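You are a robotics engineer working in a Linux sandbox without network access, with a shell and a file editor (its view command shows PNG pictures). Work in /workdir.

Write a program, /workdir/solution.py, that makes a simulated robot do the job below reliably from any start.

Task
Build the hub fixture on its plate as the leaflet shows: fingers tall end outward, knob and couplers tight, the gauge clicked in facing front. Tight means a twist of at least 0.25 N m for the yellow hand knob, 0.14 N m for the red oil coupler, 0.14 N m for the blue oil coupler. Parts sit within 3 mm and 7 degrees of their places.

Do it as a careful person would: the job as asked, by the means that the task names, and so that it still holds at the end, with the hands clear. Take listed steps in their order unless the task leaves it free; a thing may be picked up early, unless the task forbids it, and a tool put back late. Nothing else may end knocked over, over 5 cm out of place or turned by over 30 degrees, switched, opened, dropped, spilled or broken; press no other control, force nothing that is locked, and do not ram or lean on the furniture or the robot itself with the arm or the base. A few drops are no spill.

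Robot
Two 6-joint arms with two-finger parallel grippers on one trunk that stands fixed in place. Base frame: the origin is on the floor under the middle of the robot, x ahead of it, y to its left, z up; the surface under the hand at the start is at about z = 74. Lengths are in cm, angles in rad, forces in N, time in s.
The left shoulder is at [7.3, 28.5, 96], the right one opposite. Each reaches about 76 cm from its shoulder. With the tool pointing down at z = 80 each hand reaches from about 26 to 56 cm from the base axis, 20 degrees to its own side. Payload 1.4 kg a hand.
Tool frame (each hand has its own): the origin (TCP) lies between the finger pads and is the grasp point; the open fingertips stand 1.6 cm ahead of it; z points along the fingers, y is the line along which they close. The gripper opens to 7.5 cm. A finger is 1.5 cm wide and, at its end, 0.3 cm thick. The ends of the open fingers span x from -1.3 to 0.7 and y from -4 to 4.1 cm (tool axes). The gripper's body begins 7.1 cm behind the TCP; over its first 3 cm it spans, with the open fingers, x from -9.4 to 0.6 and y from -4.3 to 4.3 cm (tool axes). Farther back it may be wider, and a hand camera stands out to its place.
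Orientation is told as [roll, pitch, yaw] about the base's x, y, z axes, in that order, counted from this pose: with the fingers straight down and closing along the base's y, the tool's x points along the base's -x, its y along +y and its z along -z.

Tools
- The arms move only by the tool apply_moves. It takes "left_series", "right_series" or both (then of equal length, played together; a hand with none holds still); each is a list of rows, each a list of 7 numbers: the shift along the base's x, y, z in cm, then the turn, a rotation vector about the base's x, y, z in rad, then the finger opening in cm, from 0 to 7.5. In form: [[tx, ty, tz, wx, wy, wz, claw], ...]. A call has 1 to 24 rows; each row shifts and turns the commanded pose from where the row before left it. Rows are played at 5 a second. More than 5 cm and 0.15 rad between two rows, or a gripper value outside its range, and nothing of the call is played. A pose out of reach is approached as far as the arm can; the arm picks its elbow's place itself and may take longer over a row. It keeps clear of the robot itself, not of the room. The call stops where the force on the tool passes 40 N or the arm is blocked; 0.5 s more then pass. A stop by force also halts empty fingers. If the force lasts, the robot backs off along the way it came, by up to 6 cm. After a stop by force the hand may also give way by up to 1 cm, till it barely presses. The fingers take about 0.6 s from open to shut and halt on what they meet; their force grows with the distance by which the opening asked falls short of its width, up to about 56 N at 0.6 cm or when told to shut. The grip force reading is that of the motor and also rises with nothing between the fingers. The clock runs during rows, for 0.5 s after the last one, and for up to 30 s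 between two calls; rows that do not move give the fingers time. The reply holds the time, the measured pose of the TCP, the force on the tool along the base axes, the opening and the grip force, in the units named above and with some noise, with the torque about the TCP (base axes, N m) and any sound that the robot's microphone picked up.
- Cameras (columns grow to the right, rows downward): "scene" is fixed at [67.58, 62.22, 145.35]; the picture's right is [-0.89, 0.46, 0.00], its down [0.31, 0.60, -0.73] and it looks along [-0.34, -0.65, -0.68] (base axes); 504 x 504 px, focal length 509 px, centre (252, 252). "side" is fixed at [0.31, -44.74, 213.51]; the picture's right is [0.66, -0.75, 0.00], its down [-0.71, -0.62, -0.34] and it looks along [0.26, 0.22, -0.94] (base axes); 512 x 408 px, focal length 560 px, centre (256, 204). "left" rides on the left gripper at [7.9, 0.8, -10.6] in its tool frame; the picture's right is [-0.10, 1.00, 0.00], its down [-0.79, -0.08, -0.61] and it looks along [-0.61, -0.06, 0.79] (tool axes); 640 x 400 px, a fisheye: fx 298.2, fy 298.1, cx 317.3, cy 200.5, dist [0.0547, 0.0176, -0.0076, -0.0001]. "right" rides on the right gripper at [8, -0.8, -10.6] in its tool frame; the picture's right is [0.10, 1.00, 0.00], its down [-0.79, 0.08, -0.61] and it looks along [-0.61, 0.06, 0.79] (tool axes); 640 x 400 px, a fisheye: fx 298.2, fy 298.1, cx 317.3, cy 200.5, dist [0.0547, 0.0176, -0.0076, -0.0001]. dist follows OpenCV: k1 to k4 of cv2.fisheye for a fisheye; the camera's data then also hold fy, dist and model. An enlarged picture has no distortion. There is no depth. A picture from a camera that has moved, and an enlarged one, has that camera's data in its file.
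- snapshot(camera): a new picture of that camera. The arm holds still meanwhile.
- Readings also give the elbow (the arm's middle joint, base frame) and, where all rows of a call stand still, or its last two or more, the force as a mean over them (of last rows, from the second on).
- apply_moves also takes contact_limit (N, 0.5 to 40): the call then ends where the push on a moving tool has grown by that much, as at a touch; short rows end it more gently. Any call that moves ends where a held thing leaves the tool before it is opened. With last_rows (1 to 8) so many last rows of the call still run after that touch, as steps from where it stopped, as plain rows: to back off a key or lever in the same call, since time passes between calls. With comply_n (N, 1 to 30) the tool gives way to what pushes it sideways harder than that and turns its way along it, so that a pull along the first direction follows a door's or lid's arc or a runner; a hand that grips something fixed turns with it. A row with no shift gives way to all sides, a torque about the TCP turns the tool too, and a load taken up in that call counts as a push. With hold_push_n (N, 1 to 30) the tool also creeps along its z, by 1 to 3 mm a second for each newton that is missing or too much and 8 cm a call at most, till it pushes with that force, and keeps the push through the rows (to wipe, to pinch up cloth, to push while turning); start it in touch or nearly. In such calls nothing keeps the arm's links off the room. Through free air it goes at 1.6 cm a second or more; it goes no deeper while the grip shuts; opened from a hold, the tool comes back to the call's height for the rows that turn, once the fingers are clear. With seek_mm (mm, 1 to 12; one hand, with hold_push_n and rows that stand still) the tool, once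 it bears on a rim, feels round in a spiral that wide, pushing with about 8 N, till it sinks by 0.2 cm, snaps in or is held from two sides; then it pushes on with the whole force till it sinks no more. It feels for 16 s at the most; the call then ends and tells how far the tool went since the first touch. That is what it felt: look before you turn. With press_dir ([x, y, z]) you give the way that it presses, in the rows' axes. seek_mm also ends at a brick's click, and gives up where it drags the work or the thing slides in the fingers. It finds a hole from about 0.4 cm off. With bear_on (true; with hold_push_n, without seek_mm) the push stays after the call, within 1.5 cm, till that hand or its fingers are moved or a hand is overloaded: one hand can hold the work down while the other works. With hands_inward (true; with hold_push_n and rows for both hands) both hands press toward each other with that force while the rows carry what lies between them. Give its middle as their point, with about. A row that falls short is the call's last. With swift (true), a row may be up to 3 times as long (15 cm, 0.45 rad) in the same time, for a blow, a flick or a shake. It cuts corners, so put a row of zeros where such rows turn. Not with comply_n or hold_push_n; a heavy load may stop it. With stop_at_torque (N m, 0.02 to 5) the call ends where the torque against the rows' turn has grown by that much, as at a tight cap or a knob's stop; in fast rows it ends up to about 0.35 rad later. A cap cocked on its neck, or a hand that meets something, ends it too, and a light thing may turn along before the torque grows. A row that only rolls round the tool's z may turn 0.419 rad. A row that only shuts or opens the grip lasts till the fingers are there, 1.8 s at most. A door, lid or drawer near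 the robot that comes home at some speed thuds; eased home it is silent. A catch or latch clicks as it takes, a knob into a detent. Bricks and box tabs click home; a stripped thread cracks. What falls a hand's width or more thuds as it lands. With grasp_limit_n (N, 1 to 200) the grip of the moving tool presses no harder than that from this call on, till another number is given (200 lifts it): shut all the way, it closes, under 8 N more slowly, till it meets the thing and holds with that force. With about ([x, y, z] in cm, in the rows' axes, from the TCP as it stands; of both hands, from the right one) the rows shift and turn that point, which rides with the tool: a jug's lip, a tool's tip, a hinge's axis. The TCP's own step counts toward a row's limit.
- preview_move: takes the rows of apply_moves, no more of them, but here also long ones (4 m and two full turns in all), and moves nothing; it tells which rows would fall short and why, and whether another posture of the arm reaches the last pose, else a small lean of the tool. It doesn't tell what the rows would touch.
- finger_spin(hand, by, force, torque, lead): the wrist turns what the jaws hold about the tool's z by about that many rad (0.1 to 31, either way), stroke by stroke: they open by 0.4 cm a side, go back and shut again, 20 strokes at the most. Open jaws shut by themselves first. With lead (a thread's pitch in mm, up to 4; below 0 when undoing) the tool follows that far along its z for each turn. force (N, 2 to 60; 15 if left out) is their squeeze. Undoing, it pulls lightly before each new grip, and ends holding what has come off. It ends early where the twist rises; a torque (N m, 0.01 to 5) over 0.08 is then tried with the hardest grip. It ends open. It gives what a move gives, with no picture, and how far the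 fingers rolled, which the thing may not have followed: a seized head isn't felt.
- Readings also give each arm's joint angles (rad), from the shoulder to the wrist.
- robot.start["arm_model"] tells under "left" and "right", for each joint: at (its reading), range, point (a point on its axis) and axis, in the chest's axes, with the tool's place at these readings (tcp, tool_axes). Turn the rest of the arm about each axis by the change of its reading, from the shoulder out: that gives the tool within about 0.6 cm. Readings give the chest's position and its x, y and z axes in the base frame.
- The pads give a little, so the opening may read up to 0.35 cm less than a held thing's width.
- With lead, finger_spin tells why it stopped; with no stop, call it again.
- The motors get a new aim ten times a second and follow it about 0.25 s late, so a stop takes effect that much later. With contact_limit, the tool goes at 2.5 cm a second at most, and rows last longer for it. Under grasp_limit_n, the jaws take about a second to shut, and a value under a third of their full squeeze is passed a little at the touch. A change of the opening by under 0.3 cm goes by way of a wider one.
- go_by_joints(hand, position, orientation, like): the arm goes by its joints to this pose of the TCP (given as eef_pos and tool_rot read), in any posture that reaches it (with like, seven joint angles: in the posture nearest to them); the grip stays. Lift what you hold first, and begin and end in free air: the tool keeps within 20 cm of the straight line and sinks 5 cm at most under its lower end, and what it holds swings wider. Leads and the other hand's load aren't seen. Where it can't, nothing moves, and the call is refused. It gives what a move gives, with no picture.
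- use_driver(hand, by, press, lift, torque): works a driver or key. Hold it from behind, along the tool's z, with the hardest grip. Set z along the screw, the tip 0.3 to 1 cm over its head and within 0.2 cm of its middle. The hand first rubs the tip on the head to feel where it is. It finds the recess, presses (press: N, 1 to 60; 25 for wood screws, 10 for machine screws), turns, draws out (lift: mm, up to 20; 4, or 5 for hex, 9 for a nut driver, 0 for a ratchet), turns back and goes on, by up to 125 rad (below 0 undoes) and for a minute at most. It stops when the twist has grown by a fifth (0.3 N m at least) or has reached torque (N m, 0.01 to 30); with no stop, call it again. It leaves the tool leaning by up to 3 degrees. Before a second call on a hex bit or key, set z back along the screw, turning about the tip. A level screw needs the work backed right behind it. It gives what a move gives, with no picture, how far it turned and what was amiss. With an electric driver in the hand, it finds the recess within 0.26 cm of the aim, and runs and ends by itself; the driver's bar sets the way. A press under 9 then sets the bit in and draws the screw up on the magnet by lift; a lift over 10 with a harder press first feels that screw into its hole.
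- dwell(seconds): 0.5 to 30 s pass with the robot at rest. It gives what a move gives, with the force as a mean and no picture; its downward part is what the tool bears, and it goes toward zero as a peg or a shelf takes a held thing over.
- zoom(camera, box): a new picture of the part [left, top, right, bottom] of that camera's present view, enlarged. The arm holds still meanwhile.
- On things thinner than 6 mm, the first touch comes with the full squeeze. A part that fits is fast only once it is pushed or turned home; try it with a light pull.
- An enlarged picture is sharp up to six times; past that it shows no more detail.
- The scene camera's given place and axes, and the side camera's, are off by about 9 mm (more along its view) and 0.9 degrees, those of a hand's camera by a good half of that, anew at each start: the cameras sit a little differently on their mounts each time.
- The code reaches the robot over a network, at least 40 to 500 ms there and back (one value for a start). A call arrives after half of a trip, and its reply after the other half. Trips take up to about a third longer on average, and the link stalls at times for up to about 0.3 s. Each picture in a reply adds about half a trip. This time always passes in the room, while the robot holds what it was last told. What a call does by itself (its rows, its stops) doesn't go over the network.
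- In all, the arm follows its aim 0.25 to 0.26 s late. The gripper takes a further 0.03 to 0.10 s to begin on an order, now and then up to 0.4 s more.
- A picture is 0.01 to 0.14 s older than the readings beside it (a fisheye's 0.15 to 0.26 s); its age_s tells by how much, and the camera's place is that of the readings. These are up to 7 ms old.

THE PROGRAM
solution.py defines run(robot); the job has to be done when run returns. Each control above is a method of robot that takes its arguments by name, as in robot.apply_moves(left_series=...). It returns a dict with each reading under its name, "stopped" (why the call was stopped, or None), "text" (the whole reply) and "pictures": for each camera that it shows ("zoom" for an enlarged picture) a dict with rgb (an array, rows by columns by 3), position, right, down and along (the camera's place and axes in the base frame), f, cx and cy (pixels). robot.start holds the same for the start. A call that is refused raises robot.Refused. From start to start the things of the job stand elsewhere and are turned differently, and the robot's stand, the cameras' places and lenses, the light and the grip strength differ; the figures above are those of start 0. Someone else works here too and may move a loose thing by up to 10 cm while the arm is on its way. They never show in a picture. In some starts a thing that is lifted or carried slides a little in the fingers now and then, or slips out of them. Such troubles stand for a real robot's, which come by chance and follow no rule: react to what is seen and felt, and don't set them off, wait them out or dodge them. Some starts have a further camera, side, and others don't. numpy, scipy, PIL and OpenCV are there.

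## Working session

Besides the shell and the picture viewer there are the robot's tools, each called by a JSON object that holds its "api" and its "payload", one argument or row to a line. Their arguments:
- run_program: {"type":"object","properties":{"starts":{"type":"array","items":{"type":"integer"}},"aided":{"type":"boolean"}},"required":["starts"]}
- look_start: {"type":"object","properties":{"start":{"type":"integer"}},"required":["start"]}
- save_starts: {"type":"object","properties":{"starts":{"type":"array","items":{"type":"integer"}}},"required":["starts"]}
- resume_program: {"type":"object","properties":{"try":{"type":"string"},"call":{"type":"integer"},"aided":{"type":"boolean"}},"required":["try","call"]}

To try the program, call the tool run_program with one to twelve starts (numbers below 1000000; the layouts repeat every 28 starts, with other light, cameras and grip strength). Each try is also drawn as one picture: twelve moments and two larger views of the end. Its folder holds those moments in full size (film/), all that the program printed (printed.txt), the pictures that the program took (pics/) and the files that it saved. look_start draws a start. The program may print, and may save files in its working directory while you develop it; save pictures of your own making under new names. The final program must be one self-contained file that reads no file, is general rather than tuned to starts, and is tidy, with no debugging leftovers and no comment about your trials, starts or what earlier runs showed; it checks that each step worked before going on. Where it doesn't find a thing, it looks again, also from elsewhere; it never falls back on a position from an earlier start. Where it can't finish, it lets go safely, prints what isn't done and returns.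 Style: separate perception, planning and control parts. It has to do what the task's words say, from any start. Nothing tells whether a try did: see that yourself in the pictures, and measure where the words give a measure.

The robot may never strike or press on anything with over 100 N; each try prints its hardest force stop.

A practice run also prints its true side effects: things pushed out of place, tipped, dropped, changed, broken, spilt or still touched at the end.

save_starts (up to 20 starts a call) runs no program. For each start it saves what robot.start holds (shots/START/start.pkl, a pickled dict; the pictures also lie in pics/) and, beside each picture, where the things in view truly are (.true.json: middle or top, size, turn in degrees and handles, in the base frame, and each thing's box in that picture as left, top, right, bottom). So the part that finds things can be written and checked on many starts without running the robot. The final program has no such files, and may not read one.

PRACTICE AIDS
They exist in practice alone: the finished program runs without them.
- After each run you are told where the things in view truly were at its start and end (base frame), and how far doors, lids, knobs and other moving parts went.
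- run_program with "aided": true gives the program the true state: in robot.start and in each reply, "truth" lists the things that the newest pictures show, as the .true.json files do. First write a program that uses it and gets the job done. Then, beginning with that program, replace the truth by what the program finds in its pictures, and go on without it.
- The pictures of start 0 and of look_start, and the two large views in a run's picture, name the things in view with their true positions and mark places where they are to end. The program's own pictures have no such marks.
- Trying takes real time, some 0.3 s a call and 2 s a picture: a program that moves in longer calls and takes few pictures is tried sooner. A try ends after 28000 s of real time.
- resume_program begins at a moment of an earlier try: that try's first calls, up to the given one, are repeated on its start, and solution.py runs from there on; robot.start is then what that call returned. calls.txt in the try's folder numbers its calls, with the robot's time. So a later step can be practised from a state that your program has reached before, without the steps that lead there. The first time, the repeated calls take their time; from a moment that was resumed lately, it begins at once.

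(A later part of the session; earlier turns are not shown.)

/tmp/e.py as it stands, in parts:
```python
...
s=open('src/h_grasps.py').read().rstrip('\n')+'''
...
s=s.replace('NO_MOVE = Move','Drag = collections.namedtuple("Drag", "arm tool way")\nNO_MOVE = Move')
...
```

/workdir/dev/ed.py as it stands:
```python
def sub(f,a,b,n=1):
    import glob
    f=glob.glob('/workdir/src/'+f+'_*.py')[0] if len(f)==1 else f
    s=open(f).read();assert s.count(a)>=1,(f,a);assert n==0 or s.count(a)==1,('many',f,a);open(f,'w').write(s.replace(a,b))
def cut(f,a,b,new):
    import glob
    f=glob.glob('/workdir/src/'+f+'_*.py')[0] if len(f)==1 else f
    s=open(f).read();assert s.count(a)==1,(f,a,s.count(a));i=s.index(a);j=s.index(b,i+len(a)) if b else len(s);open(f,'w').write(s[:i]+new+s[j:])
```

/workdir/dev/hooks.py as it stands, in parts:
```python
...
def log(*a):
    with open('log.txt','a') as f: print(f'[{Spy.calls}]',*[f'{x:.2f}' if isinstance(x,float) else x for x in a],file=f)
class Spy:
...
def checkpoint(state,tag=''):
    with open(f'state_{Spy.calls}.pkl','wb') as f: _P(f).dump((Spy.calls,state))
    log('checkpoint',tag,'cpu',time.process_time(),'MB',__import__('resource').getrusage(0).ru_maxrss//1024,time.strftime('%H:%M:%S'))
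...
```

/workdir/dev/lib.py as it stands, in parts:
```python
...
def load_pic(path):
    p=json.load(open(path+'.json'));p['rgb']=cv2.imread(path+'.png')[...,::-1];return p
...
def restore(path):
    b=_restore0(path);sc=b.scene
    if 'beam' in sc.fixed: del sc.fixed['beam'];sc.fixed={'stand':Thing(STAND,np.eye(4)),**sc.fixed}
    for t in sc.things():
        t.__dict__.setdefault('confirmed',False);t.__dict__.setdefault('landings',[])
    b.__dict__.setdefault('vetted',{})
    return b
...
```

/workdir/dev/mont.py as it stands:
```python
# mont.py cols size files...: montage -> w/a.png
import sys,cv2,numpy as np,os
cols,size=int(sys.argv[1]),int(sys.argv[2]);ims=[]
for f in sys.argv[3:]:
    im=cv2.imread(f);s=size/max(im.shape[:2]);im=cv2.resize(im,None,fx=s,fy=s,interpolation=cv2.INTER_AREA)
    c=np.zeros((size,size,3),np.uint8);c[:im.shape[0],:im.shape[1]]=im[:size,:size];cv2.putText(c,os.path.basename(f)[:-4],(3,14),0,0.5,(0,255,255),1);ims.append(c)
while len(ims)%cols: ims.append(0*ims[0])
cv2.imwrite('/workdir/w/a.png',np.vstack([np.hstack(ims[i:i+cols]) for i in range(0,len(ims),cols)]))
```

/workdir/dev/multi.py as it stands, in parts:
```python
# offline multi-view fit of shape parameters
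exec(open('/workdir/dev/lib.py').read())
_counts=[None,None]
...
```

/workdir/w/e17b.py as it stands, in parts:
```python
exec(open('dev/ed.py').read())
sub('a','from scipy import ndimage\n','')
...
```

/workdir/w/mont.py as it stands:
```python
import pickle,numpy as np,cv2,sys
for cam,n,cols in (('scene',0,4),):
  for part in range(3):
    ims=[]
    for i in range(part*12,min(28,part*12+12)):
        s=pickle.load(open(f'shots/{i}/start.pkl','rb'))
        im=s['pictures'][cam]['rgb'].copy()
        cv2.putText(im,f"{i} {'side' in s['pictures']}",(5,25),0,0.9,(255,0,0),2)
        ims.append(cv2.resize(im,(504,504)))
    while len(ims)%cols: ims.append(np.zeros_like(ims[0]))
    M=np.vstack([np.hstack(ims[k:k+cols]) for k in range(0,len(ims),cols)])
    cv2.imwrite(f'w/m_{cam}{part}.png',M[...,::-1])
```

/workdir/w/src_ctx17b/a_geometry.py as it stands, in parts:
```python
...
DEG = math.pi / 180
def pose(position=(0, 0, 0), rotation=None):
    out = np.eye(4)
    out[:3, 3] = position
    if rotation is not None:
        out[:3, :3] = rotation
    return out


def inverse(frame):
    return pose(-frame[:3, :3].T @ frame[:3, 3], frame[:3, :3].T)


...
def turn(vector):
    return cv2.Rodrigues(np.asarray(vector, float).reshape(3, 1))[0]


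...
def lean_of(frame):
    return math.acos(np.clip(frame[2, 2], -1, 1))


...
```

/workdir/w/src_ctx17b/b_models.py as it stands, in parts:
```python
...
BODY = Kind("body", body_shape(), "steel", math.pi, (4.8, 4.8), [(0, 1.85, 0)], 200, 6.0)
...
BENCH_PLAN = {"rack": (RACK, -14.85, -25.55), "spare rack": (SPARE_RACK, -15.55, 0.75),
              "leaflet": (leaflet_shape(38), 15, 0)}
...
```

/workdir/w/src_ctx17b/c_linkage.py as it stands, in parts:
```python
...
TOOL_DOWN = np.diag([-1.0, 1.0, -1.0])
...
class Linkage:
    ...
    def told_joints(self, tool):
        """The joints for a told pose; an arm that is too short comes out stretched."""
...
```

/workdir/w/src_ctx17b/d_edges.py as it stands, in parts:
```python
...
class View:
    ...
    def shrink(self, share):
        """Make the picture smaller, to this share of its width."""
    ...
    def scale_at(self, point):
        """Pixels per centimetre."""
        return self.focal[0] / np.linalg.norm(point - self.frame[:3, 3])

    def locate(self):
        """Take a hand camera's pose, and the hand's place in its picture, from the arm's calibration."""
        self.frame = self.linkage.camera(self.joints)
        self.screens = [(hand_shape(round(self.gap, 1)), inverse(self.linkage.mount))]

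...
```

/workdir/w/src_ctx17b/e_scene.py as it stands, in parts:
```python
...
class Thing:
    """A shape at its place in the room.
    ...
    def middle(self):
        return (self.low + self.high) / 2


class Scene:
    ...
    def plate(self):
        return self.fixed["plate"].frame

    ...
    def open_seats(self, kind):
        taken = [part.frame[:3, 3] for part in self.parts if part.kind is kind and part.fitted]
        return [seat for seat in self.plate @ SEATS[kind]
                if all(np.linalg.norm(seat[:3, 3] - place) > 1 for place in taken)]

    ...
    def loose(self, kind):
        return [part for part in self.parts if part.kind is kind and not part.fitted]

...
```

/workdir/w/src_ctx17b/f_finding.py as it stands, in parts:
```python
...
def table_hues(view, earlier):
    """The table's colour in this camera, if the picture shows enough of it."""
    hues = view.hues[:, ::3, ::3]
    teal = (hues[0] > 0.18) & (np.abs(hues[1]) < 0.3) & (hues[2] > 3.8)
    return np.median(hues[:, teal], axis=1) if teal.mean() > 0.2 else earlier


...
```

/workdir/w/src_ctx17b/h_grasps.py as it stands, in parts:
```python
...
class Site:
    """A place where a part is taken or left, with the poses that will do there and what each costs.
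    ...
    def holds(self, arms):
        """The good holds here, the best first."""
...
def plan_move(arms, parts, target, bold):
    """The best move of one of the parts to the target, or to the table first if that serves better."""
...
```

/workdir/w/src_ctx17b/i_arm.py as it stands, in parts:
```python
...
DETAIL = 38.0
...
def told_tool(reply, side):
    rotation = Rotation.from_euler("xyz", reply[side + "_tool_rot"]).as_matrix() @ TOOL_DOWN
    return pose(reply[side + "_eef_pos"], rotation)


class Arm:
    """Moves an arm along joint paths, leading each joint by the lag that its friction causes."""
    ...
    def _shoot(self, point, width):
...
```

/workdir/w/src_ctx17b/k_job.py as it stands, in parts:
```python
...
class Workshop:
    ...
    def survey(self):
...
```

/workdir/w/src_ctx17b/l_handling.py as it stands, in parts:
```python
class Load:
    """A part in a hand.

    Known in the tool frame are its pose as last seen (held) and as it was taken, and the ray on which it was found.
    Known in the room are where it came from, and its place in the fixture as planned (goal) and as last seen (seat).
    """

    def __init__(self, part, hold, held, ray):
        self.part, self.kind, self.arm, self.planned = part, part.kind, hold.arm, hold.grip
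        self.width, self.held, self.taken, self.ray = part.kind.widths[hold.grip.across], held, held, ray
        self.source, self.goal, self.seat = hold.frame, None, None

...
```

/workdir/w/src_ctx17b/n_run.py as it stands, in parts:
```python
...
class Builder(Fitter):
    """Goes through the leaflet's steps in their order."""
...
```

View /workdir/w/a.png

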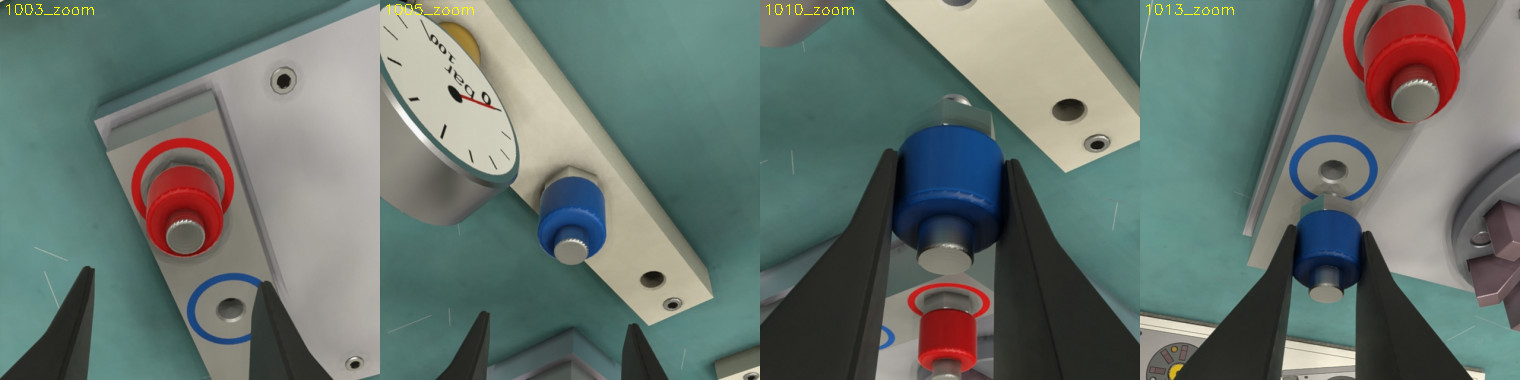

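```bash
cd /workdir && awk '$1>960 && ($4=="zoom"||$4=="snapshot")' runs/058_start192/calls.txt | head -9 | tr '\n' ';'; n=$(awk '$1>960 && ($4=="zoom")' runs/058_start192/calls.txt | head -1 | cut -d' ' -f1); echo; sed -n "$n,+20p" runs/058_start192/calls.txt | tr '\n' ';'; python dev/mont.py 4 380 $(ls runs/058_start192/pics/*.png | awk -F/ '{split($4,a,"_"); if (a[1]+0>=1014) print}' | sort -V | head -8)
cd w && cat > t191.py <<'EOF'
exec(open('/workdir/dev/lib.py').read())
b=restore('/workdir/runs/059_start191/state_116.pkl');s=b.scene
body=s.loose(BODY)[0]
def rep(tag):
    t=Site(s,BODY,s.open_seats(BODY)[0],seat=True);u=Site(s,BODY,body.frame,part=body)
    l,k=t.holds(b.arms),u.holds(b.arms);print(tag,len(l),len(k),[round(h.cost,2) for h in l[:3]+k[:3]],plan_move(b.arms,[body],t,False).cost)
rep('as found')
L=s.fixed['leaflet'];s.fixed['leaflet']=Thing(BENCH_PLAN['leaflet'][0],s.plate@pose((15,0,-2)));rep('default leaflet')
print([(p.kind.name,p.middle.round(1)) for p in s.parts])
EOF
timeout 200 python t191.py
```

```text
991 1805.5 s zoom;993 1809.1 s zoom;1002 1823.2 s snapshot;1004 1824.7 s snapshot;1006 1827.0 s snapshot;1008 1829.1 s snapshot;1010 1830.9 s snapshot;1013 1837.2 s snapshot;1015 1839.5 s snapshot;
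991 1805.5 s zoom;992 1809.0 s apply_moves;993 1809.1 s zoom;994 1810.2 s apply_moves;995 1813.2 s apply_moves;996 1814.6 s apply_moves;997 1816.6 s apply_moves;998 1817.8 s apply_moves;999 1819.3 s apply_moves;1000 1820.5 s apply_moves;1001 1823.1 s apply_moves;1002 1823.2 s snapshot;1003 1824.6 s apply_moves;1004 1824.7 s snapshot;1005 1826.9 s apply_moves;1006 1827.0 s snapshot;1007 1829.0 s apply_moves;1008 1829.1 s snapshot;1009 1830.9 s apply_moves;1010 1830.9 s snapshot;1011 1833.8 s apply_moves;as found 185 229 [np.float64(0.14), np.float64(0.17), np.float64(0.17), np.float64(0.08), np.float64(0.11), np.float64(0.13)] 0.952204483126796
default leaflet 185 229 [np.float64(0.14), np.float64(0.17), np.float64(0.17), np.float64(0.08), np.float64(0.11), np.float64(0.13)] 0.952204483126796
[('red coupler', array([ 32.8, -35.4,  77.4])), ('blue coupler', array([ 32.8, -41.5,  77.4])), ('gauge', array([ 32.8, -47.6,  78.7])), ('knob', array([45.7, 18.7, 74.9])), ('pin', array([ 36.5, -19.7,  75.9])), ('body', array([51.2,  4. , 75.6])), ('collet', array([ 36.4, -10.7,  75.7])), ('spring', array([34.6,  7.6, 75.1])), ('dowel', array([ 45.4, -10.8,  76. ])), ('cone', array([27.5,  0.6, 75.2])), ('pin', array([ 29.5, -28.1,  75.9])), ('dowel', array([ 49.7, -20.9,  76. ])), ('finger', array([ 44.2, -34.9,  75.7])), ('finger', array([ 53.9, -35. ,  75.7])), ('finger', array([ 40.2, -40.3,  75.7])), ('finger', array([ 45.5, -41.8,  75.7])), ('finger', array([ 54.5, -54.9,  75.7])), ('finger', array([ 60.7, -39.5,  75.7])), ('finger', array([ 46.4, -51.3,  75.7])), ('finger', array([ 62. , -50.2,  75.7]))]
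```

View /workdir/w/a.png

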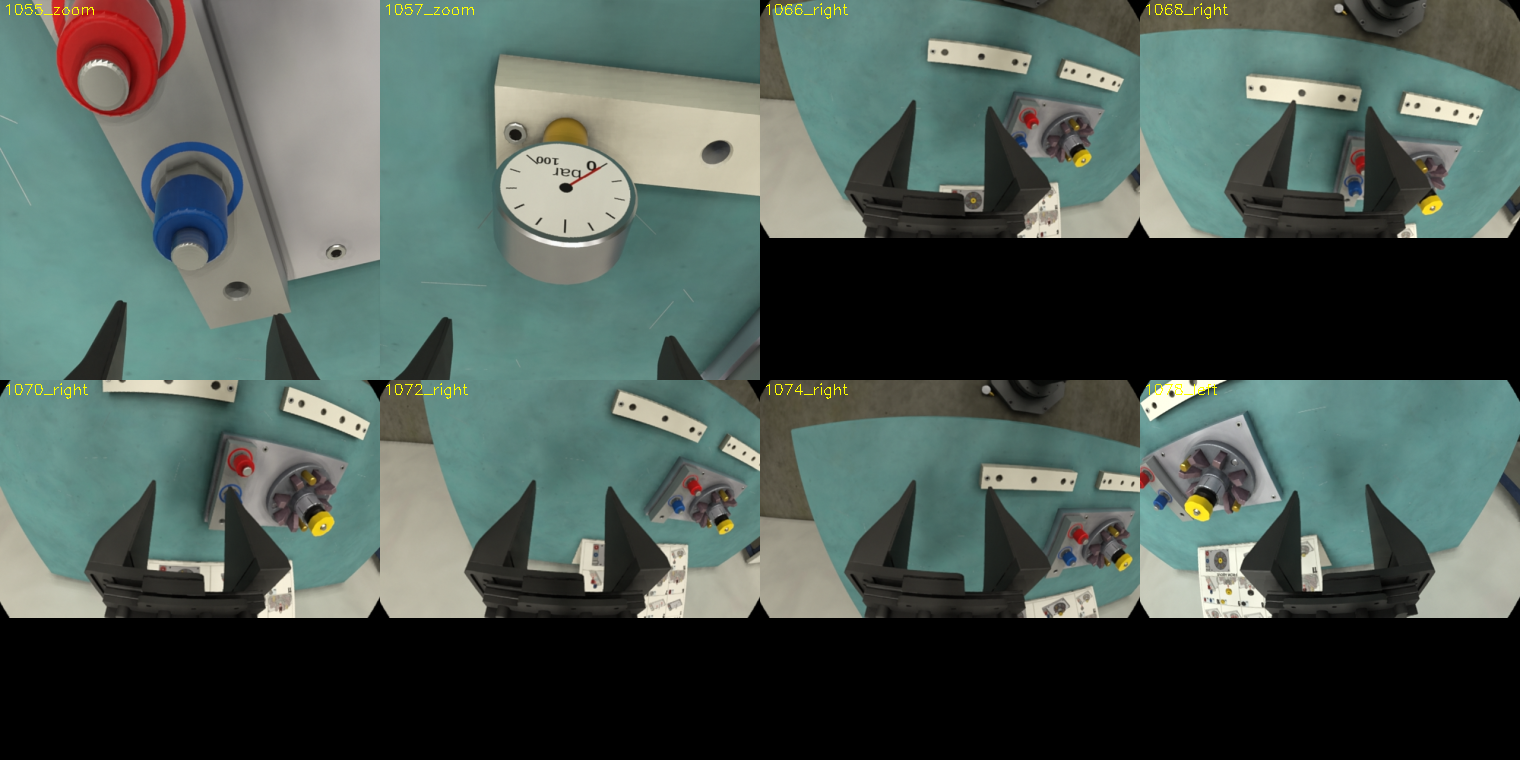

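```bash
cd /workdir && ls runs/058_start191/pics | head -12 | tr '\n' ' '; cat runs/058_start191/pics/155_zoom.json; echo; cat runs/058_start191/pics/154_right.json; ls shots | tr '\n' ' '; sed -n 1,50p src/d_edges.py | grep -v '^\s*$'
```

```text
000_left.json 000_left.png 000_right.json 000_right.png 000_scene.json 000_scene.png 000_side.json 000_side.png 004_zoom.json 004_zoom.png 005_right.json 005_right.png {"position": [32.96, 1.61, 101.54], "right": [-0.205, 0.978, 0.0376], "down": [0.547, 0.0826, 0.8331], "along": [0.8117, 0.1913, -0.5519], "f": 635.8, "cx": 346.7, "cy": 526.8, "age_s": 0.234}
{"position": [32.96, 1.61, 101.54], "right": [-0.2049, 0.978, 0.0375], "down": [0.547, 0.0826, 0.8331], "along": [0.8116, 0.1913, -0.5519], "f": 298.2, "cx": 317.3, "cy": 200.5, "fy": 298.1, "dist": [0.0547, 0.0176, -0.0076, -0.0001], "model": "fisheye", "age_s": 0.241}0 1 10 11 12 13 14 15 16 17 18 19 2 20 21 22 23 24 25 26 27 3 4 5 6 7 8 9 # =============================================================================
# Perception: pictures and the fitting of shapes to their edges
# =============================================================================
class View:
    """One picture with its lens and the camera's pose in the room."""
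    def __init__(self, picture, frame=None):
        self.rgb = np.ascontiguousarray(picture["rgb"])
        self.height, self.width = self.rgb.shape[:2]
        self.focal = np.array([picture["f"], picture.get("fy", picture["f"])])
        self.centre = np.array([picture["cx"], picture["cy"]]) - 0.5
        self.distortion = picture.get("dist")
        self.given = pose(picture["position"], Rotation.from_matrix(np.column_stack(
            [picture["right"], picture["down"], picture["along"]])).as_matrix())
        self.frame = self.given if frame is None else frame
        self.linkage, self.joints, self.gap, self.screens, self.table_hues = None, None, OPEN, [], None
        self.forget()
    def forget(self):
        """Drop what can be worked out from the picture again."""
        self._tone, self._hues, self._grains = None, None, {}
    def shrink(self, share):
        """Make the picture smaller, to this share of its width."""
        size = np.round(np.array([self.width, self.height]) * share).astype(int)
        shares = size / (self.width, self.height)
        self.rgb = cv2.resize(self.rgb, size.tolist(), interpolation=cv2.INTER_AREA)
        self.focal, self.centre = self.focal * shares, (self.centre + 0.5) * shares - 0.5
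        self.width, self.height = size.tolist()
        self.forget()
    @property
    def tone(self):
        if self._tone is None:
            self._tone = cv2.GaussianBlur(np.log(self.rgb.astype(np.float32) + 24), (0, 0), 0.8)
        return self._tone
    @property
    def hues(self):
        """Green over red, blue over green, and brightness, each as a logarithm."""
        if self._hues is None:
            red, green, blue = cv2.split(cv2.GaussianBlur(np.log(self.rgb.astype(np.float32) + 4), (0, 0), 0.8))
            self._hues = np.stack([green - red, blue - green, green])
        return self._hues
    def paint(self, colour):
        """How surely each pixel has this colour, judged against the light that the teal table shows."""
        green, blue, bright = self.hues + (np.float32((0.42, 0.04, 0)) - self.table_hues)[:, None, None]
        margins = {
```

{"api": "save_starts", "payload": {
  "starts": [191]
}}

```text
shots/191: start.pkl, pics/000_scene.true.json, pics/000_right.true.json, pics/000_left.true.json, pics/000_side.true.json
```

```bash
cd /workdir && cat > dev/replay.py <<'EOF'
# replay.py run start: feed a clean run's saved pictures to the debug build (motions are taken as ideal)
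exec(open('/workdir/dev/lib.py').read())
run,start=sys.argv[1:3]
os.makedirs(f'/workdir/runs/r{run}',exist_ok=True);os.chdir(f'/workdir/runs/r{run}');open('log.txt','w')
pics=sorted([f[:-4] for f in glob.glob(f'/workdir/runs/{run}/pics/*.png') if '/000_' not in f],key=lambda f:int(os.path.basename(f).split('_')[0]))
class Fake:
    Refused=KeyError
    def __init__(s):
        s.start=pickle.load(open(f'/workdir/shots/{start}/start.pkl','rb'));s.r={k:v for k,v in s.start.items() if k!='pictures'};s.r['stopped']=None;s.i=0
    def apply_moves(s,**k):
        for side in('left','right'):
            if side+'_series' in k:
                t=told_tool(s.r,side)
                for row in k[side+'_series']: t=pose(t[:3,3]+row[:3],turn(row[3:6])@t[:3,:3])
                s.r[side+'_eef_pos']=t[:3,3];s.r[side+'_tool_rot']=Rotation.from_matrix(t[:3,:3]@TOOL_DOWN.T).as_euler('xyz');s.r[side+'_finger_gap']=row[6]
        return dict(s.r)
    def pic(s,name):
        f=pics[s.i];s.i+=1
        if not f.endswith(name): print('diverged at',f,'wanted',name);raise SystemExit
        log('  pic',os.path.basename(f));return dict(pictures={name:load_pic(f)})
    def snapshot(s,camera): return s.pic(camera)
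    def zoom(s,camera,box): return s.pic('zoom')
def look(self,point=None,width=10.0):
    view=self._shoot(point,width)
    self.joints=self.linkage.told_joints(view.given@inverse(self.linkage.told_mount))
    self.table_hues=table_hues(view,self.table_hues)
    view.linkage,view.joints,view.gap,view.table_hues=self.linkage,self.joints,self.gap,self.table_hues
    view.locate()
    if point is not None and view.scale_at(point)>DETAIL: view.shrink(DETAIL/view.scale_at(point))
    return view
Arm.look=look
Spy.robot=Fake();b=Builder(Spy())
try: b.survey()
finally:
    print('next picture',pics[Spy.robot.i]);print([(p.kind.name,p.middle.round(1).tolist(),round(lean_of(p.frame)/DEG)) for p in b.scene.parts]);checkpoint(b)
EOF
timeout 280 python dev/replay.py 058_start191 191; grep -v "  pic" runs/r058_start191/log.txt | cut -c1-220
```

```text
diverged at /workdir/runs/058_start191/pics/026_right wanted zoom
next picture /workdir/runs/058_start191/pics/027_right
[]
[23] checkpoint  cpu 2.31 MB 131 13:58:13
```

```bash
cd /workdir && python - <<'EOF'
import glob,json,os
pics=sorted(glob.glob('/workdir/runs/058_start191/pics/*.json'))[4:72]
for p in pics:
    d=json.load(open(p));print(os.path.basename(p)[:-5],d['position'],round(d['cx']),round(d['cy']),end=' | ')
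EOF
python dev/mont.py 8 190 $(ls runs/058_start191/pics/*.png | awk -F/ '{split($4,a,"_"); if (a[1]+0>=46 && a[1]+0<=125) print}' | sort -V)
```

```text
004_zoom [30.36, -11.61, 107.32] 320 321 | 005_right [30.39, -11.64, 107.31] 317 200 | 007_right [33.74, -23.57, 105.51] 317 200 | 009_right [43.08, -26.87, 102.29] 317 200 | 012_right [51.39, -27.4, 105.84] 317 200 | 013_right [51.39, -27.43, 105.85] 317 200 | 016_right [34.04, -33.65, 95.1] 317 200 | 018_right [40.23, -22.15, 100.67] 317 200 | 021_right [29.09, -14.53, 95.39] 317 200 | 023_right [40.63, -16.46, 102.98] 317 200 | 026_right [47.41, -11.99, 106.55] 317 200 | 027_right [47.41, -11.99, 106.55] 317 200 | 031_zoom [31.13, -0.58, 101.69] 323 312 | 032_left [31.12, -0.58, 101.7] 317 200 | 034_left [31.78, -2.58, 98.82] 317 200 | 036_left [25.01, -12.99, 91.88] 317 200 | 039_left [22.76, -11.77, 92.97] 317 200 | 041_left [26.39, -13.24, 91.83] 317 200 | 043_left [33.56, -4.52, 90.59] 317 200 | 044_left [33.56, -4.52, 90.59] 317 200 | 047_left [43.56, 1.19, 91.43] 317 200 | 048_left [43.56, 1.19, 91.43] 317 200 | 050_left [43.48, 2.13, 91.09] 317 200 | 051_left [43.48, 2.13, 91.09] 317 200 | 053_left [38.09, -0.37, 97.73] 317 200 | 056_left [31.44, 5.01, 103.47] 317 200 | 057_zoom [31.43, 5.01, 103.45] -622 1086 | 058_zoom [31.43, 5.02, 103.47] 1440 954 | 059_zoom [31.43, 5.02, 103.47] 296 569 | 060_zoom [31.43, 5.03, 103.47] 741 564 | 061_zoom [31.43, 5.03, 103.48] -326 1217 | 064_zoom [39.22, 10.4, 93.2] 304 393 | 066_zoom [37.54, 0.69, 93.55] 297 393 | 069_zoom [47.07, 16.2, 92.59] 304 386 | 072_left [33.89, -5.72, 93.51] 317 200 | 073_zoom [33.89, -5.72, 93.51] -611 1038 | 075_left [39.05, 17.28, 100.69] 317 200 | 076_zoom [39.05, 17.28, 100.69] 899 893 | 078_left [34.32, 23.78, 105.2] 317 200 | 079_zoom [34.32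, 23.77, 105.21] 1265 1266 | 082_left [25.3, 14.4, 106.33] 317 200 | 083_zoom [25.3, 14.4, 106.33] 1089 1014 | 086_right [28.05, -7.12, 107.19] 317 200 | 087_zoom [28.06, -7.13, 107.19] 1462 726 | 088_zoom [28.06, -7.13, 107.19] 918 1170 | 091_right [27.72, -30.4, 106.8] 317 200 | 092_zoom [27.72, -30.4, 106.8] 772 268 | 093_zoom [27.72, -30.41, 106.8] 754 -237 | 094_zoom [27.71, -30.41, 106.8] 1124 573 | 097_right [35.75, -41.51, 105.26] 317 200 | 098_zoom [35.75, -41.51, 105.26] 444 1018 | 099_zoom [35.75, -41.51, 105.26] 1253 544 | 100_zoom [35.75, -41.51, 105.26] 346 179 | 101_zoom [35.76, -41.51, 105.26] 1088 942 | 103_right [41.57, -32.54, 101.03] 317 200 | 104_zoom [41.57, -32.54, 101.03] 1351 902 | 107_zoom [46.7, -46.11, 91.36] 329 740 | 109_zoom [46.15, -53.96, 91.11] 345 738 | 111_zoom [51.44, -39.38, 91.53] 349 726 | 114_zoom [19.95, -19.24, 93.28] 321 568 | 119_zoom [19.83, -19.54, 93.03] 321 429 | 123_zoom [41.81, -24.06, 91.11] 324 456 | 131_zoom [41.59, -23.93, 91.47] 328 504 | 133_zoom [31.61, 4.31, 89.51] 324 597 | 139_zoom [31.57, 3.92, 88.84] 317 465 | 142_zoom [35.28, -17.43, 87.25] 321 494 | 150_zoom [35.14, -17.26, 88.07] 308 598 | 154_right [32.96, 1.61, 101.54] 317 200 | 
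```

View /workdir/w/a.png

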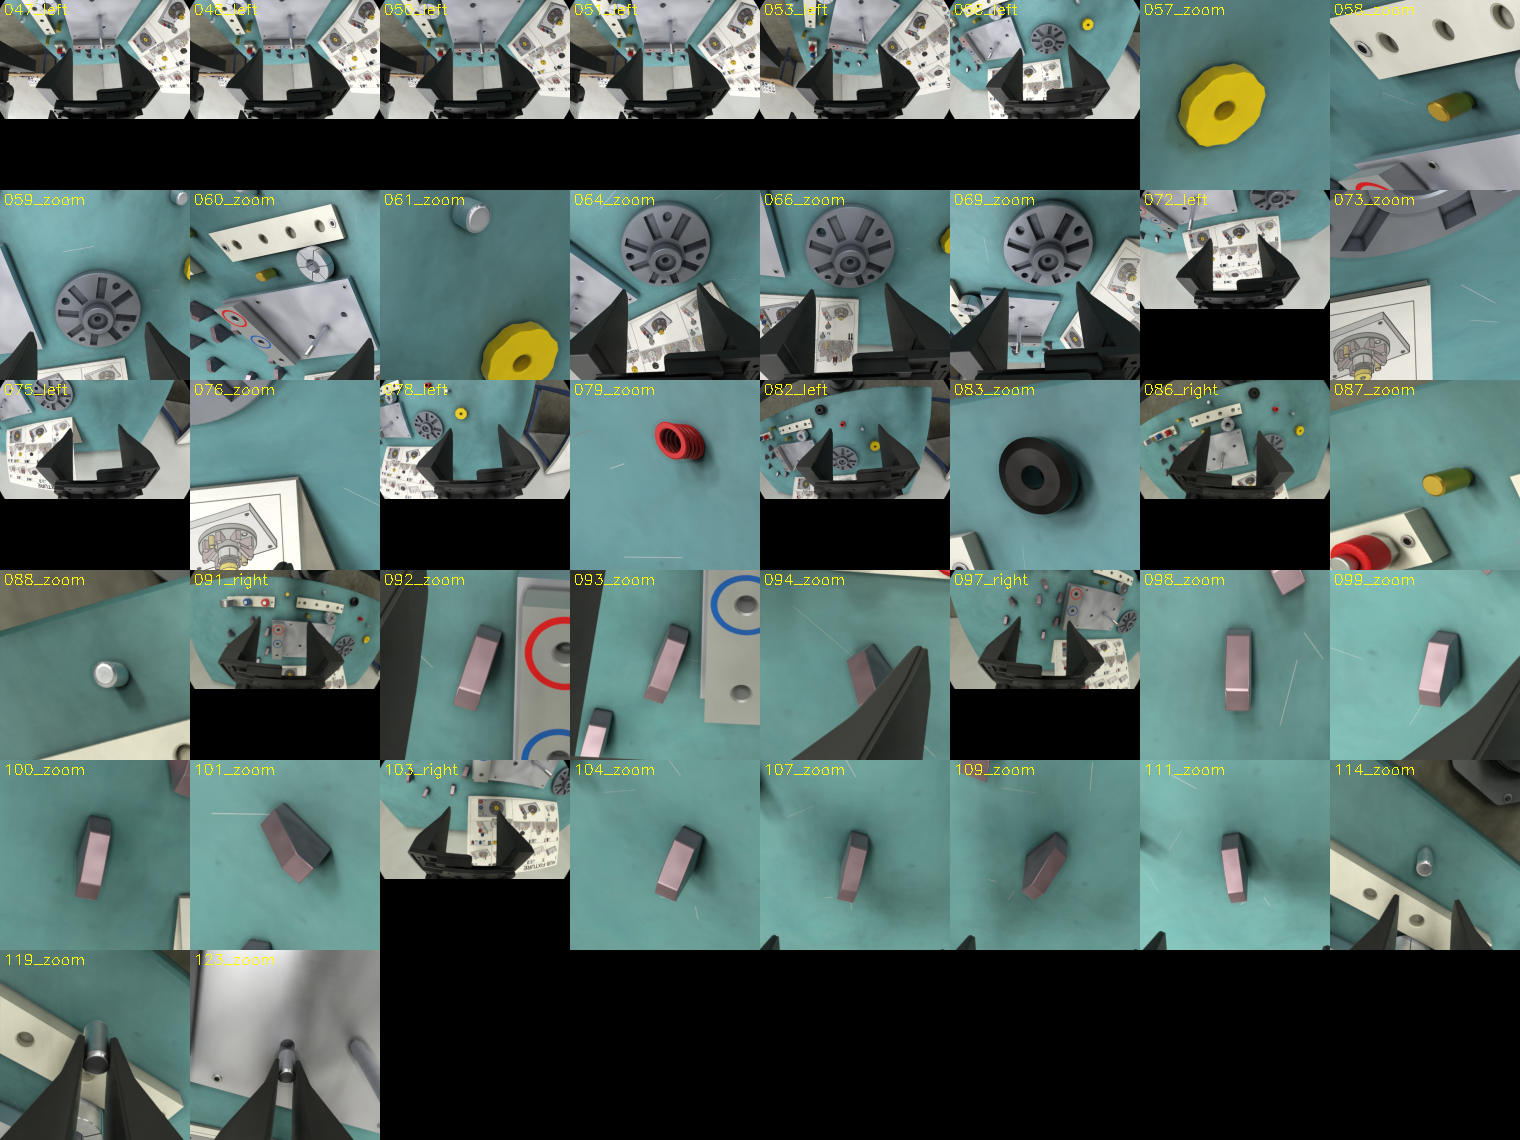

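```bash
cd /workdir && python - <<'EOF'
exec(open('dev/ed.py').read())
sub('dev/replay.py',"        if not f.endswith(name)","        while name!='zoom' and pics[s.i].endswith(name) and int(os.path.basename(pics[s.i]).split('_')[0])==int(os.path.basename(f).split('_')[0])+1: f=pics[s.i];s.i+=1\n        if not f.endswith(name)")
EOF
timeout 280 python dev/replay.py 058_start191 191; grep -v "  pic" runs/r058_start191/log.txt | cut -c1-220; sed -n 100,310p src/f_finding.py | grep -v '^\s*$'
```

```text
next picture /workdir/runs/058_start191/pics/114_zoom
[('red coupler', [32.8, -35.4, 77.4], 0), ('blue coupler', [32.8, -41.5, 77.4], 0), ('gauge', [32.8, -47.6, 78.7], 0), ('knob', [45.7, 18.7, 74.9], 0), ('pin', [36.4, -19.7, 75.9], 0), ('collet', [36.4, -10.7, 75.7], 0), ('dowel', [37.5, 14.4, 75.4], 0), ('body', [51.1, 3.7, 73.7], 180), ('spring', [34.6, 7.6, 75.1], 0), ('cone', [27.4, 0.7, 75.2], 0), ('pin', [29.5, -28.0, 75.9], 0), ('dowel', [27.1, -14.9, 75.4], 0), ('finger', [44.2, -34.9, 75.7], 0), ('finger', [53.9, -35.0, 75.7], 0), ('finger', [40.2, -40.3, 75.7], 0), ('finger', [45.5, -41.9, 75.7], 0), ('finger', [54.5, -54.9, 75.7], 0), ('finger', [60.7, -39.6, 75.7], 0), ('finger', [46.4, -51.4, 75.7], 0), ('finger', [62.0, -50.4, 75.7], 0)]
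[40] leaflet 0.7348694 [16.   1.5] 2.00
[45] holes [-0.629, -1.2, -1.2, -0.571]
[45] holes [0.0, 0.0, 0.0, 0.0]
[46] holes [-1.2, -1.2, -1.2, -1.2]
[46] holes [0.0, 0.0, 0.0, 0.0]
[53] examine body 3 0.91 0.87 (array([51.056,  3.667, 73.707]), array([-0.005,  0.004, -1.   ]), 'settled', True) guess [50.381  3.891 75.6  ] [-0.001 -0.001 -1.   ]
[90] examine finger 3 0.85 0.86 (array([ 61.97 , -50.419,  75.678]), array([-0.022, -0.002,  1.   ]), 'settled', True) guess [ 61.934 -50.233  75.7  ] [-0.001  0.001  1.   ]
[90] missing []
[90] checkpoint  cpu 44.26 MB 190 13:59:14
    fits = [fit_shape(view, kind.shape, shifted(prior, shift * unit(ray * (1, 1, 0))),
                      level_stiffness(prior, 0.3, 0.02, 0.01, 0.015), (6, 4, 3), others, prior)
            for shift in (0, -0.25, 0.25, -0.5, 0.5)]
    return max(fits, key=lambda fit: fit.support - 0.1 * np.linalg.norm((fit.frame - prior)[:3, 3]))
def fit_cocked(view, kind, seat, others):
    """Fit a part that has not sunk squarely into its seat."""
    best = Fit(seat)
    for about, degrees in itertools.product((about_y, about_x), (8, -8, 16, -16, 24, -24)):
        guess = seat @ pose(0.5 * UP, about(degrees * DEG)) @ pose(-0.5 * UP)
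        guess = shifted(guess, (seat[2, 3] - carry(guess, kind.skin)[:, 2].min()) * UP)
        fit = fit_shape(view, kind.shape, guess, level_stiffness(guess, 0.12, 0.2, 0.05, 0.03),
                        reaches_for(view, seat[:3, 3], 0.45), others)
        best = max(best, fit, key=lambda fit: fit.support * (fit.count > 20))
    return best
def lookalikes(scene, colour, skip=()):
    """The known things that may show this colour."""
    vivid = colour in ("yellow", "red", "blue", "pink")
    return [(thing.shape, thing.frame) for thing in scene.things(skip)
            if not vivid or thing is scene.fixed.get("leaflet")
            or thing.kind and colour in (thing.kind.colour, {GAUGE: "yellow", FINGER: "pink"}.get(thing.kind))]
def unexplained(view, scene, colour, skip=()):
    """The paint of a colour, undecided where the hand or a known thing that may have this colour is."""
    margin = round(max(3, 0.35 * view.scale_at(view.on_level(view.centre, TABLE_Z))))
    return np.where(view.cover(lookalikes(scene, colour, skip), margin), np.float32(0.5), view.paint(colour))
Match = collections.namedtuple("Match", "score support kind frame seen")
NO_MATCH = Match(0.0, 0.0, None, None, None)
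SURE = 0.56
def by_score(match):
    return match.score
def credible(match):
    """Whether a match will do for a part that is expected there."""
    return match.score > SURE - 0.06 or match.support > 0.6
def judge(view, kind, fit, paint):
    """How well a fitted part suits a picture, from 0 to 1: by its edges and its colour, and by its edges alone."""
    shown = min(1.0, fit.count / (0.3 * len(kind.shape.points)))
    (inside, around), decided = (filling(view, image, kind.coloured(fit.frame))[:, 0]
                                 for image in (paint, (paint != 0.5).astype(np.float32)))
    return shown * (fit.support + inside - around) / (1 + max(0.2, decided.mean())), shown * fit.support
def match_part(view, scene, kind, guesses, radius, paint, skip=(), give=0.08):
    """The best fit of the best few of the guessed resting poses.
    The camera is never quite as high as it is read, so the part may be seen over or under its rest by about give.
    """
    others = scene.screens(view, guesses[0][:3, 3], skip, kind.radius + radius)
    slid = sorted((slide_shape(view, kind.shape, guess, radius, others, True, paint, kind.coloured(guess))
                   for guess in guesses), key=lambda entry: -entry[1])
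    best, reaches = NO_MATCH, reaches_for(view, guesses[0][:3, 3], 0.45)
    for guess, _ in slid[:4]:
        spin = 0.001 if kind.period == ROUND and abs(guess[2, 2]) > 0.99 else 0.15
        fit = fit_shape(view, kind.shape, guess, level_stiffness(guess, 0.3 + give, give, 0.003, spin), reaches, others)
        rest = shifted(fit.frame, (guess - fit.frame)[2, 3] * UP)
        best = max(best, Match(*judge(view, kind, fit, paint), kind, rest, fit.frame), key=by_score)
    spin = turn_by_holes(view, best.seen) if best.kind is BODY else None
    return best if spin is None else best._replace(frame=best.frame @ spin, seen=best.seen @ spin)
def rematch(view, scene, part):
    """Match a known part near where it was."""
    paint = unexplained(view, scene, part.kind.colour, [part])
    return match_part(view, scene, part.kind, [part.frame], 1.3, paint, [part], 0.25)
def match_anew(view, scene, part, match):
    """This match of a known part, or a clearly better one that finds it turned or fallen."""
    if match.score > 0.78:
        return match
    other = identify(view, scene, view.project(part.middle), [part.kind], [part])
    log("  other", match.score, other.score, lean_of(other.frame) / DEG if other.kind else 0)  #D
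    return other if other.score > match.score + (0.02 if rests_alike(other, part) else 0.08) else match
def match_tumbled(views, scene, kind, guess, skip=()):
    """Find a part that may lie or lean in any way near a guessed pose, in views from different sides."""
    point = carry(guess, kind.middle)
    sights = [(view, unexplained(view, scene, kind.colour, skip), scene.screens(view, point, skip, kind.radius + 2))
              for view in views]
    def slid(frame, step, steps):
        shifts, middle = step * ball(steps, 3), carry(frame, kind.middle)
        scores = sum(suits(view, *seen_edges(view, kind.shape, inverse(view.frame) @ frame)[1:3],
                           view.project(middle + shifts) - view.project(middle),
                           max(1, round(0.35 * step * view.scale_at(point))), paint, kind.coloured(frame))
                     for view, paint, _ in sights)
        return scores.max(), shifted(frame, shifts[scores.argmax()])
    def ranked(frames, step, steps):
        entries = sorted((slid(frame, step, steps) for frame in frames), key=lambda entry: -entry[0])
        return [frame for _, frame in entries]
    def nudged(frame):
        middle = carry(frame, kind.middle)
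        for axis in np.eye(3):
            frame = ranked([turned(frame, turn(sign * 9 * DEG * axis), middle) for sign in (0, 1, -1)], 0.17, 1)[0]
        return frame
    def fitted(frame):
        for swing, off in ((0.15, 0.7), (0.08, 0.4), (0.005, 0.4)):
            fits = [fit_shape(view, kind.shape, frame, [0.25] * 3 + [swing] * 3, reaches_for(view, point, off), others)
                    for view, _, others in sights]
            frame = agreed(frame, fits)
        marks = [judge(view, kind, fit, paint) for fit, (view, paint, _) in zip(fits, sights)]
        marks = np.average(marks, axis=0, weights=[fit.count + 1 for fit in fits])
        return Match(*marks, kind, kind.squared(frame), frame)
    rests = [shifted(rest, -carry(rest, kind.middle)) for rest in (*kind.rests(True), *kind.rests(False))]
    frames = ranked([shifted(attitude, point) for attitude in (*kind.attitudes(), *rests)], 0.4, 4)
    frames = ranked(map(nudged, frames[:20 + len(frames) // 10]), 0.1, 1)
    best = max(map(fitted, [guess] + frames[:12]), key=by_score)
    rest = kind.settled(best.frame, scene.level_at(views[0], views[0].project(carry(best.frame, kind.middle))))
    settled = rest[2, :3] @ best.frame[2, :3] > 0.99 and abs(((rest - best.frame) @ np.r_[kind.middle, 1])[2]) < 0.5
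    return best._replace(frame=rest) if settled else best
def rests_alike(match, part):
    return match.kind is not None and match.frame[2, :3] @ part.frame[2, :3] > 0.95
def hole_at(view, frame, hole):
    """How much darker a spot of the body's top is than what is round it, and the radius of the dark patch."""
    radii, angles = np.arange(0.025, 0.9, 0.05), np.arange(24) * 15 * DEG
    rings = np.dstack([hole + radii[:, None, None] * np.c_[np.cos(angles), np.sin(angles)],
                       np.full((18, 24), DISC_HEIGHT)])
    points, eye = carry(inverse(view.frame) @ frame, rings), carry(inverse(frame), view.frame[:3, 3])
    pixels = view.pixels(points)
    if (not view.inside(pixels).all() or view.screened(points[-1]).any()
            or BODY.shape.hides(eye, rings[-1] + 0.15 * UP, 0.1).any()):
        return None
    reds = view.sample(view.tone, pixels)[..., 0]
    around, core = np.median(reds[-2:]), np.median(reds[4:8])
    return around - core, 0.4 + 0.05 * (reds[8:15] < (around + core) / 2).mean(axis=1).sum()
def turn_by_holes(view, frame):
    """The body's pockets look alike after each eighth of a turn; its wide dowel holes and its pin holes tell which."""
    def evidence(candidate):
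        holes = zip((1, 1, -1, -1), (hole_at(view, candidate, hole) for hole in DOWEL_HOLES + PIN_HOLES))
        return sum(0.3 + sign * (hole[1] - 0.54) if hole[0] > 0.12 else -0.3 for sign, hole in holes if hole)
    spins = [upright(0, 0, 0, eighths * 45 * DEG) for eighths in (0, 1, -1, 2)]
    log("holes", [round(float(evidence(frame @ spin)), 3) for spin in spins])  #D
    return max(spins, key=lambda spin: evidence(frame @ spin) + 0.04 * (spin is spins[0]))
def rests_at(view, scene, pixel, kind, standing):
    """The resting poses of a kind whose middle shows at the pixel."""
    if standing and kind.name in RACK_SEATS:
        seats = [scene.rack_seat(kind.name), *scene.open_seats(kind)]
        return [seat for seat in seats
                if np.linalg.norm(view.on_level(pixel, carry(seat, kind.middle)[2]) - carry(seat, kind.middle)) < 2.5]
    level = scene.level_at(view, pixel)
    return [shifted(rest, (*view.on_level(pixel, level + carry(rest, kind.middle)[2])[:2], level))
            for rest in kind.rests(standing)]
def seeds(view, scene, colour, free, reach):
    """The innermost pixel and the area in cm2 of each patch of a colour in the free part of the picture."""
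    paint = (view.paint(colour) > 0.7) & free
    _, labels, stats, _ = cv2.connectedComponentsWithStats(paint.astype(np.uint8))
    depth = cv2.distanceTransform(np.pad(paint, 1).astype(np.uint8), cv2.DIST_L2, 3)[1:-1, 1:-1]
    for index in np.flatnonzero(stats[1:, cv2.CC_STAT_AREA] >= 12) + 1:
        left, top, width, height, area = stats[index]
        window = np.s_[top:top + height, left:left + width]
        inner = np.where(labels[window] == index, depth[window], 0)
        rows, columns = np.nonzero(inner >= 0.8 * inner.max())
        pixel = np.array([left + columns[len(rows) // 2], top + rows[len(rows) // 2]], float)
        point = view.on_level(pixel, TABLE_Z + 2)
        if (inner.max() > 1.5 and view.inside(pixel, 6) and scene.on_table(point, 0.3)
                and np.linalg.norm(point - view.frame[:3, 3]) < reach):
            yield pixel, area / view.scale_at(point) ** 2
def identify(view, scene, pixel, kinds, skip=(), radius=0.0):
    """The kind and the resting pose that explain best what is at this pixel, or within a radius (cm) of it."""
    best = NO_MATCH
    for standing, kind in itertools.product((True, False), kinds):
        rests = rests_at(view, scene, pixel, kind, standing) if standing or best.score < 0.78 else []
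        if rests:
            paint = unexplained(view, scene, kind.colour, skip)
            match = match_part(view, scene, kind, rests, max(radius, 0.6 * kind.radius + 1.0), paint, skip)
            best = max(best, match._replace(score=match.score - 0.05 * (not standing)), key=by_score)
    return best
def strange_patches(view, scene, kinds, reach):
    """Patches within reach of the camera that nothing known explains, each with the kinds that it may be of."""
    for colour in ("yellow", "red", "blue", "mauve", "black", "steel"):
        telltale = "pink" if colour == "mauve" else colour
        if any(kind.colour == colour for kind in kinds):
            free = ~view.cover(lookalikes(scene, telltale), 4)
            for pixel, area in sorted(seeds(view, scene, telltale, free, reach), key=lambda seed: -seed[1]):
                if not view.cover(lookalikes(scene, telltale), 3)[int(pixel[1]), int(pixel[0])]:
                    yield pixel, [kind for kind in kinds if kind.colour == colour
                                  and 0.25 * kind.radius ** 2 < area < 5 * kind.radius * max(kind.radius, kind.height)]
```

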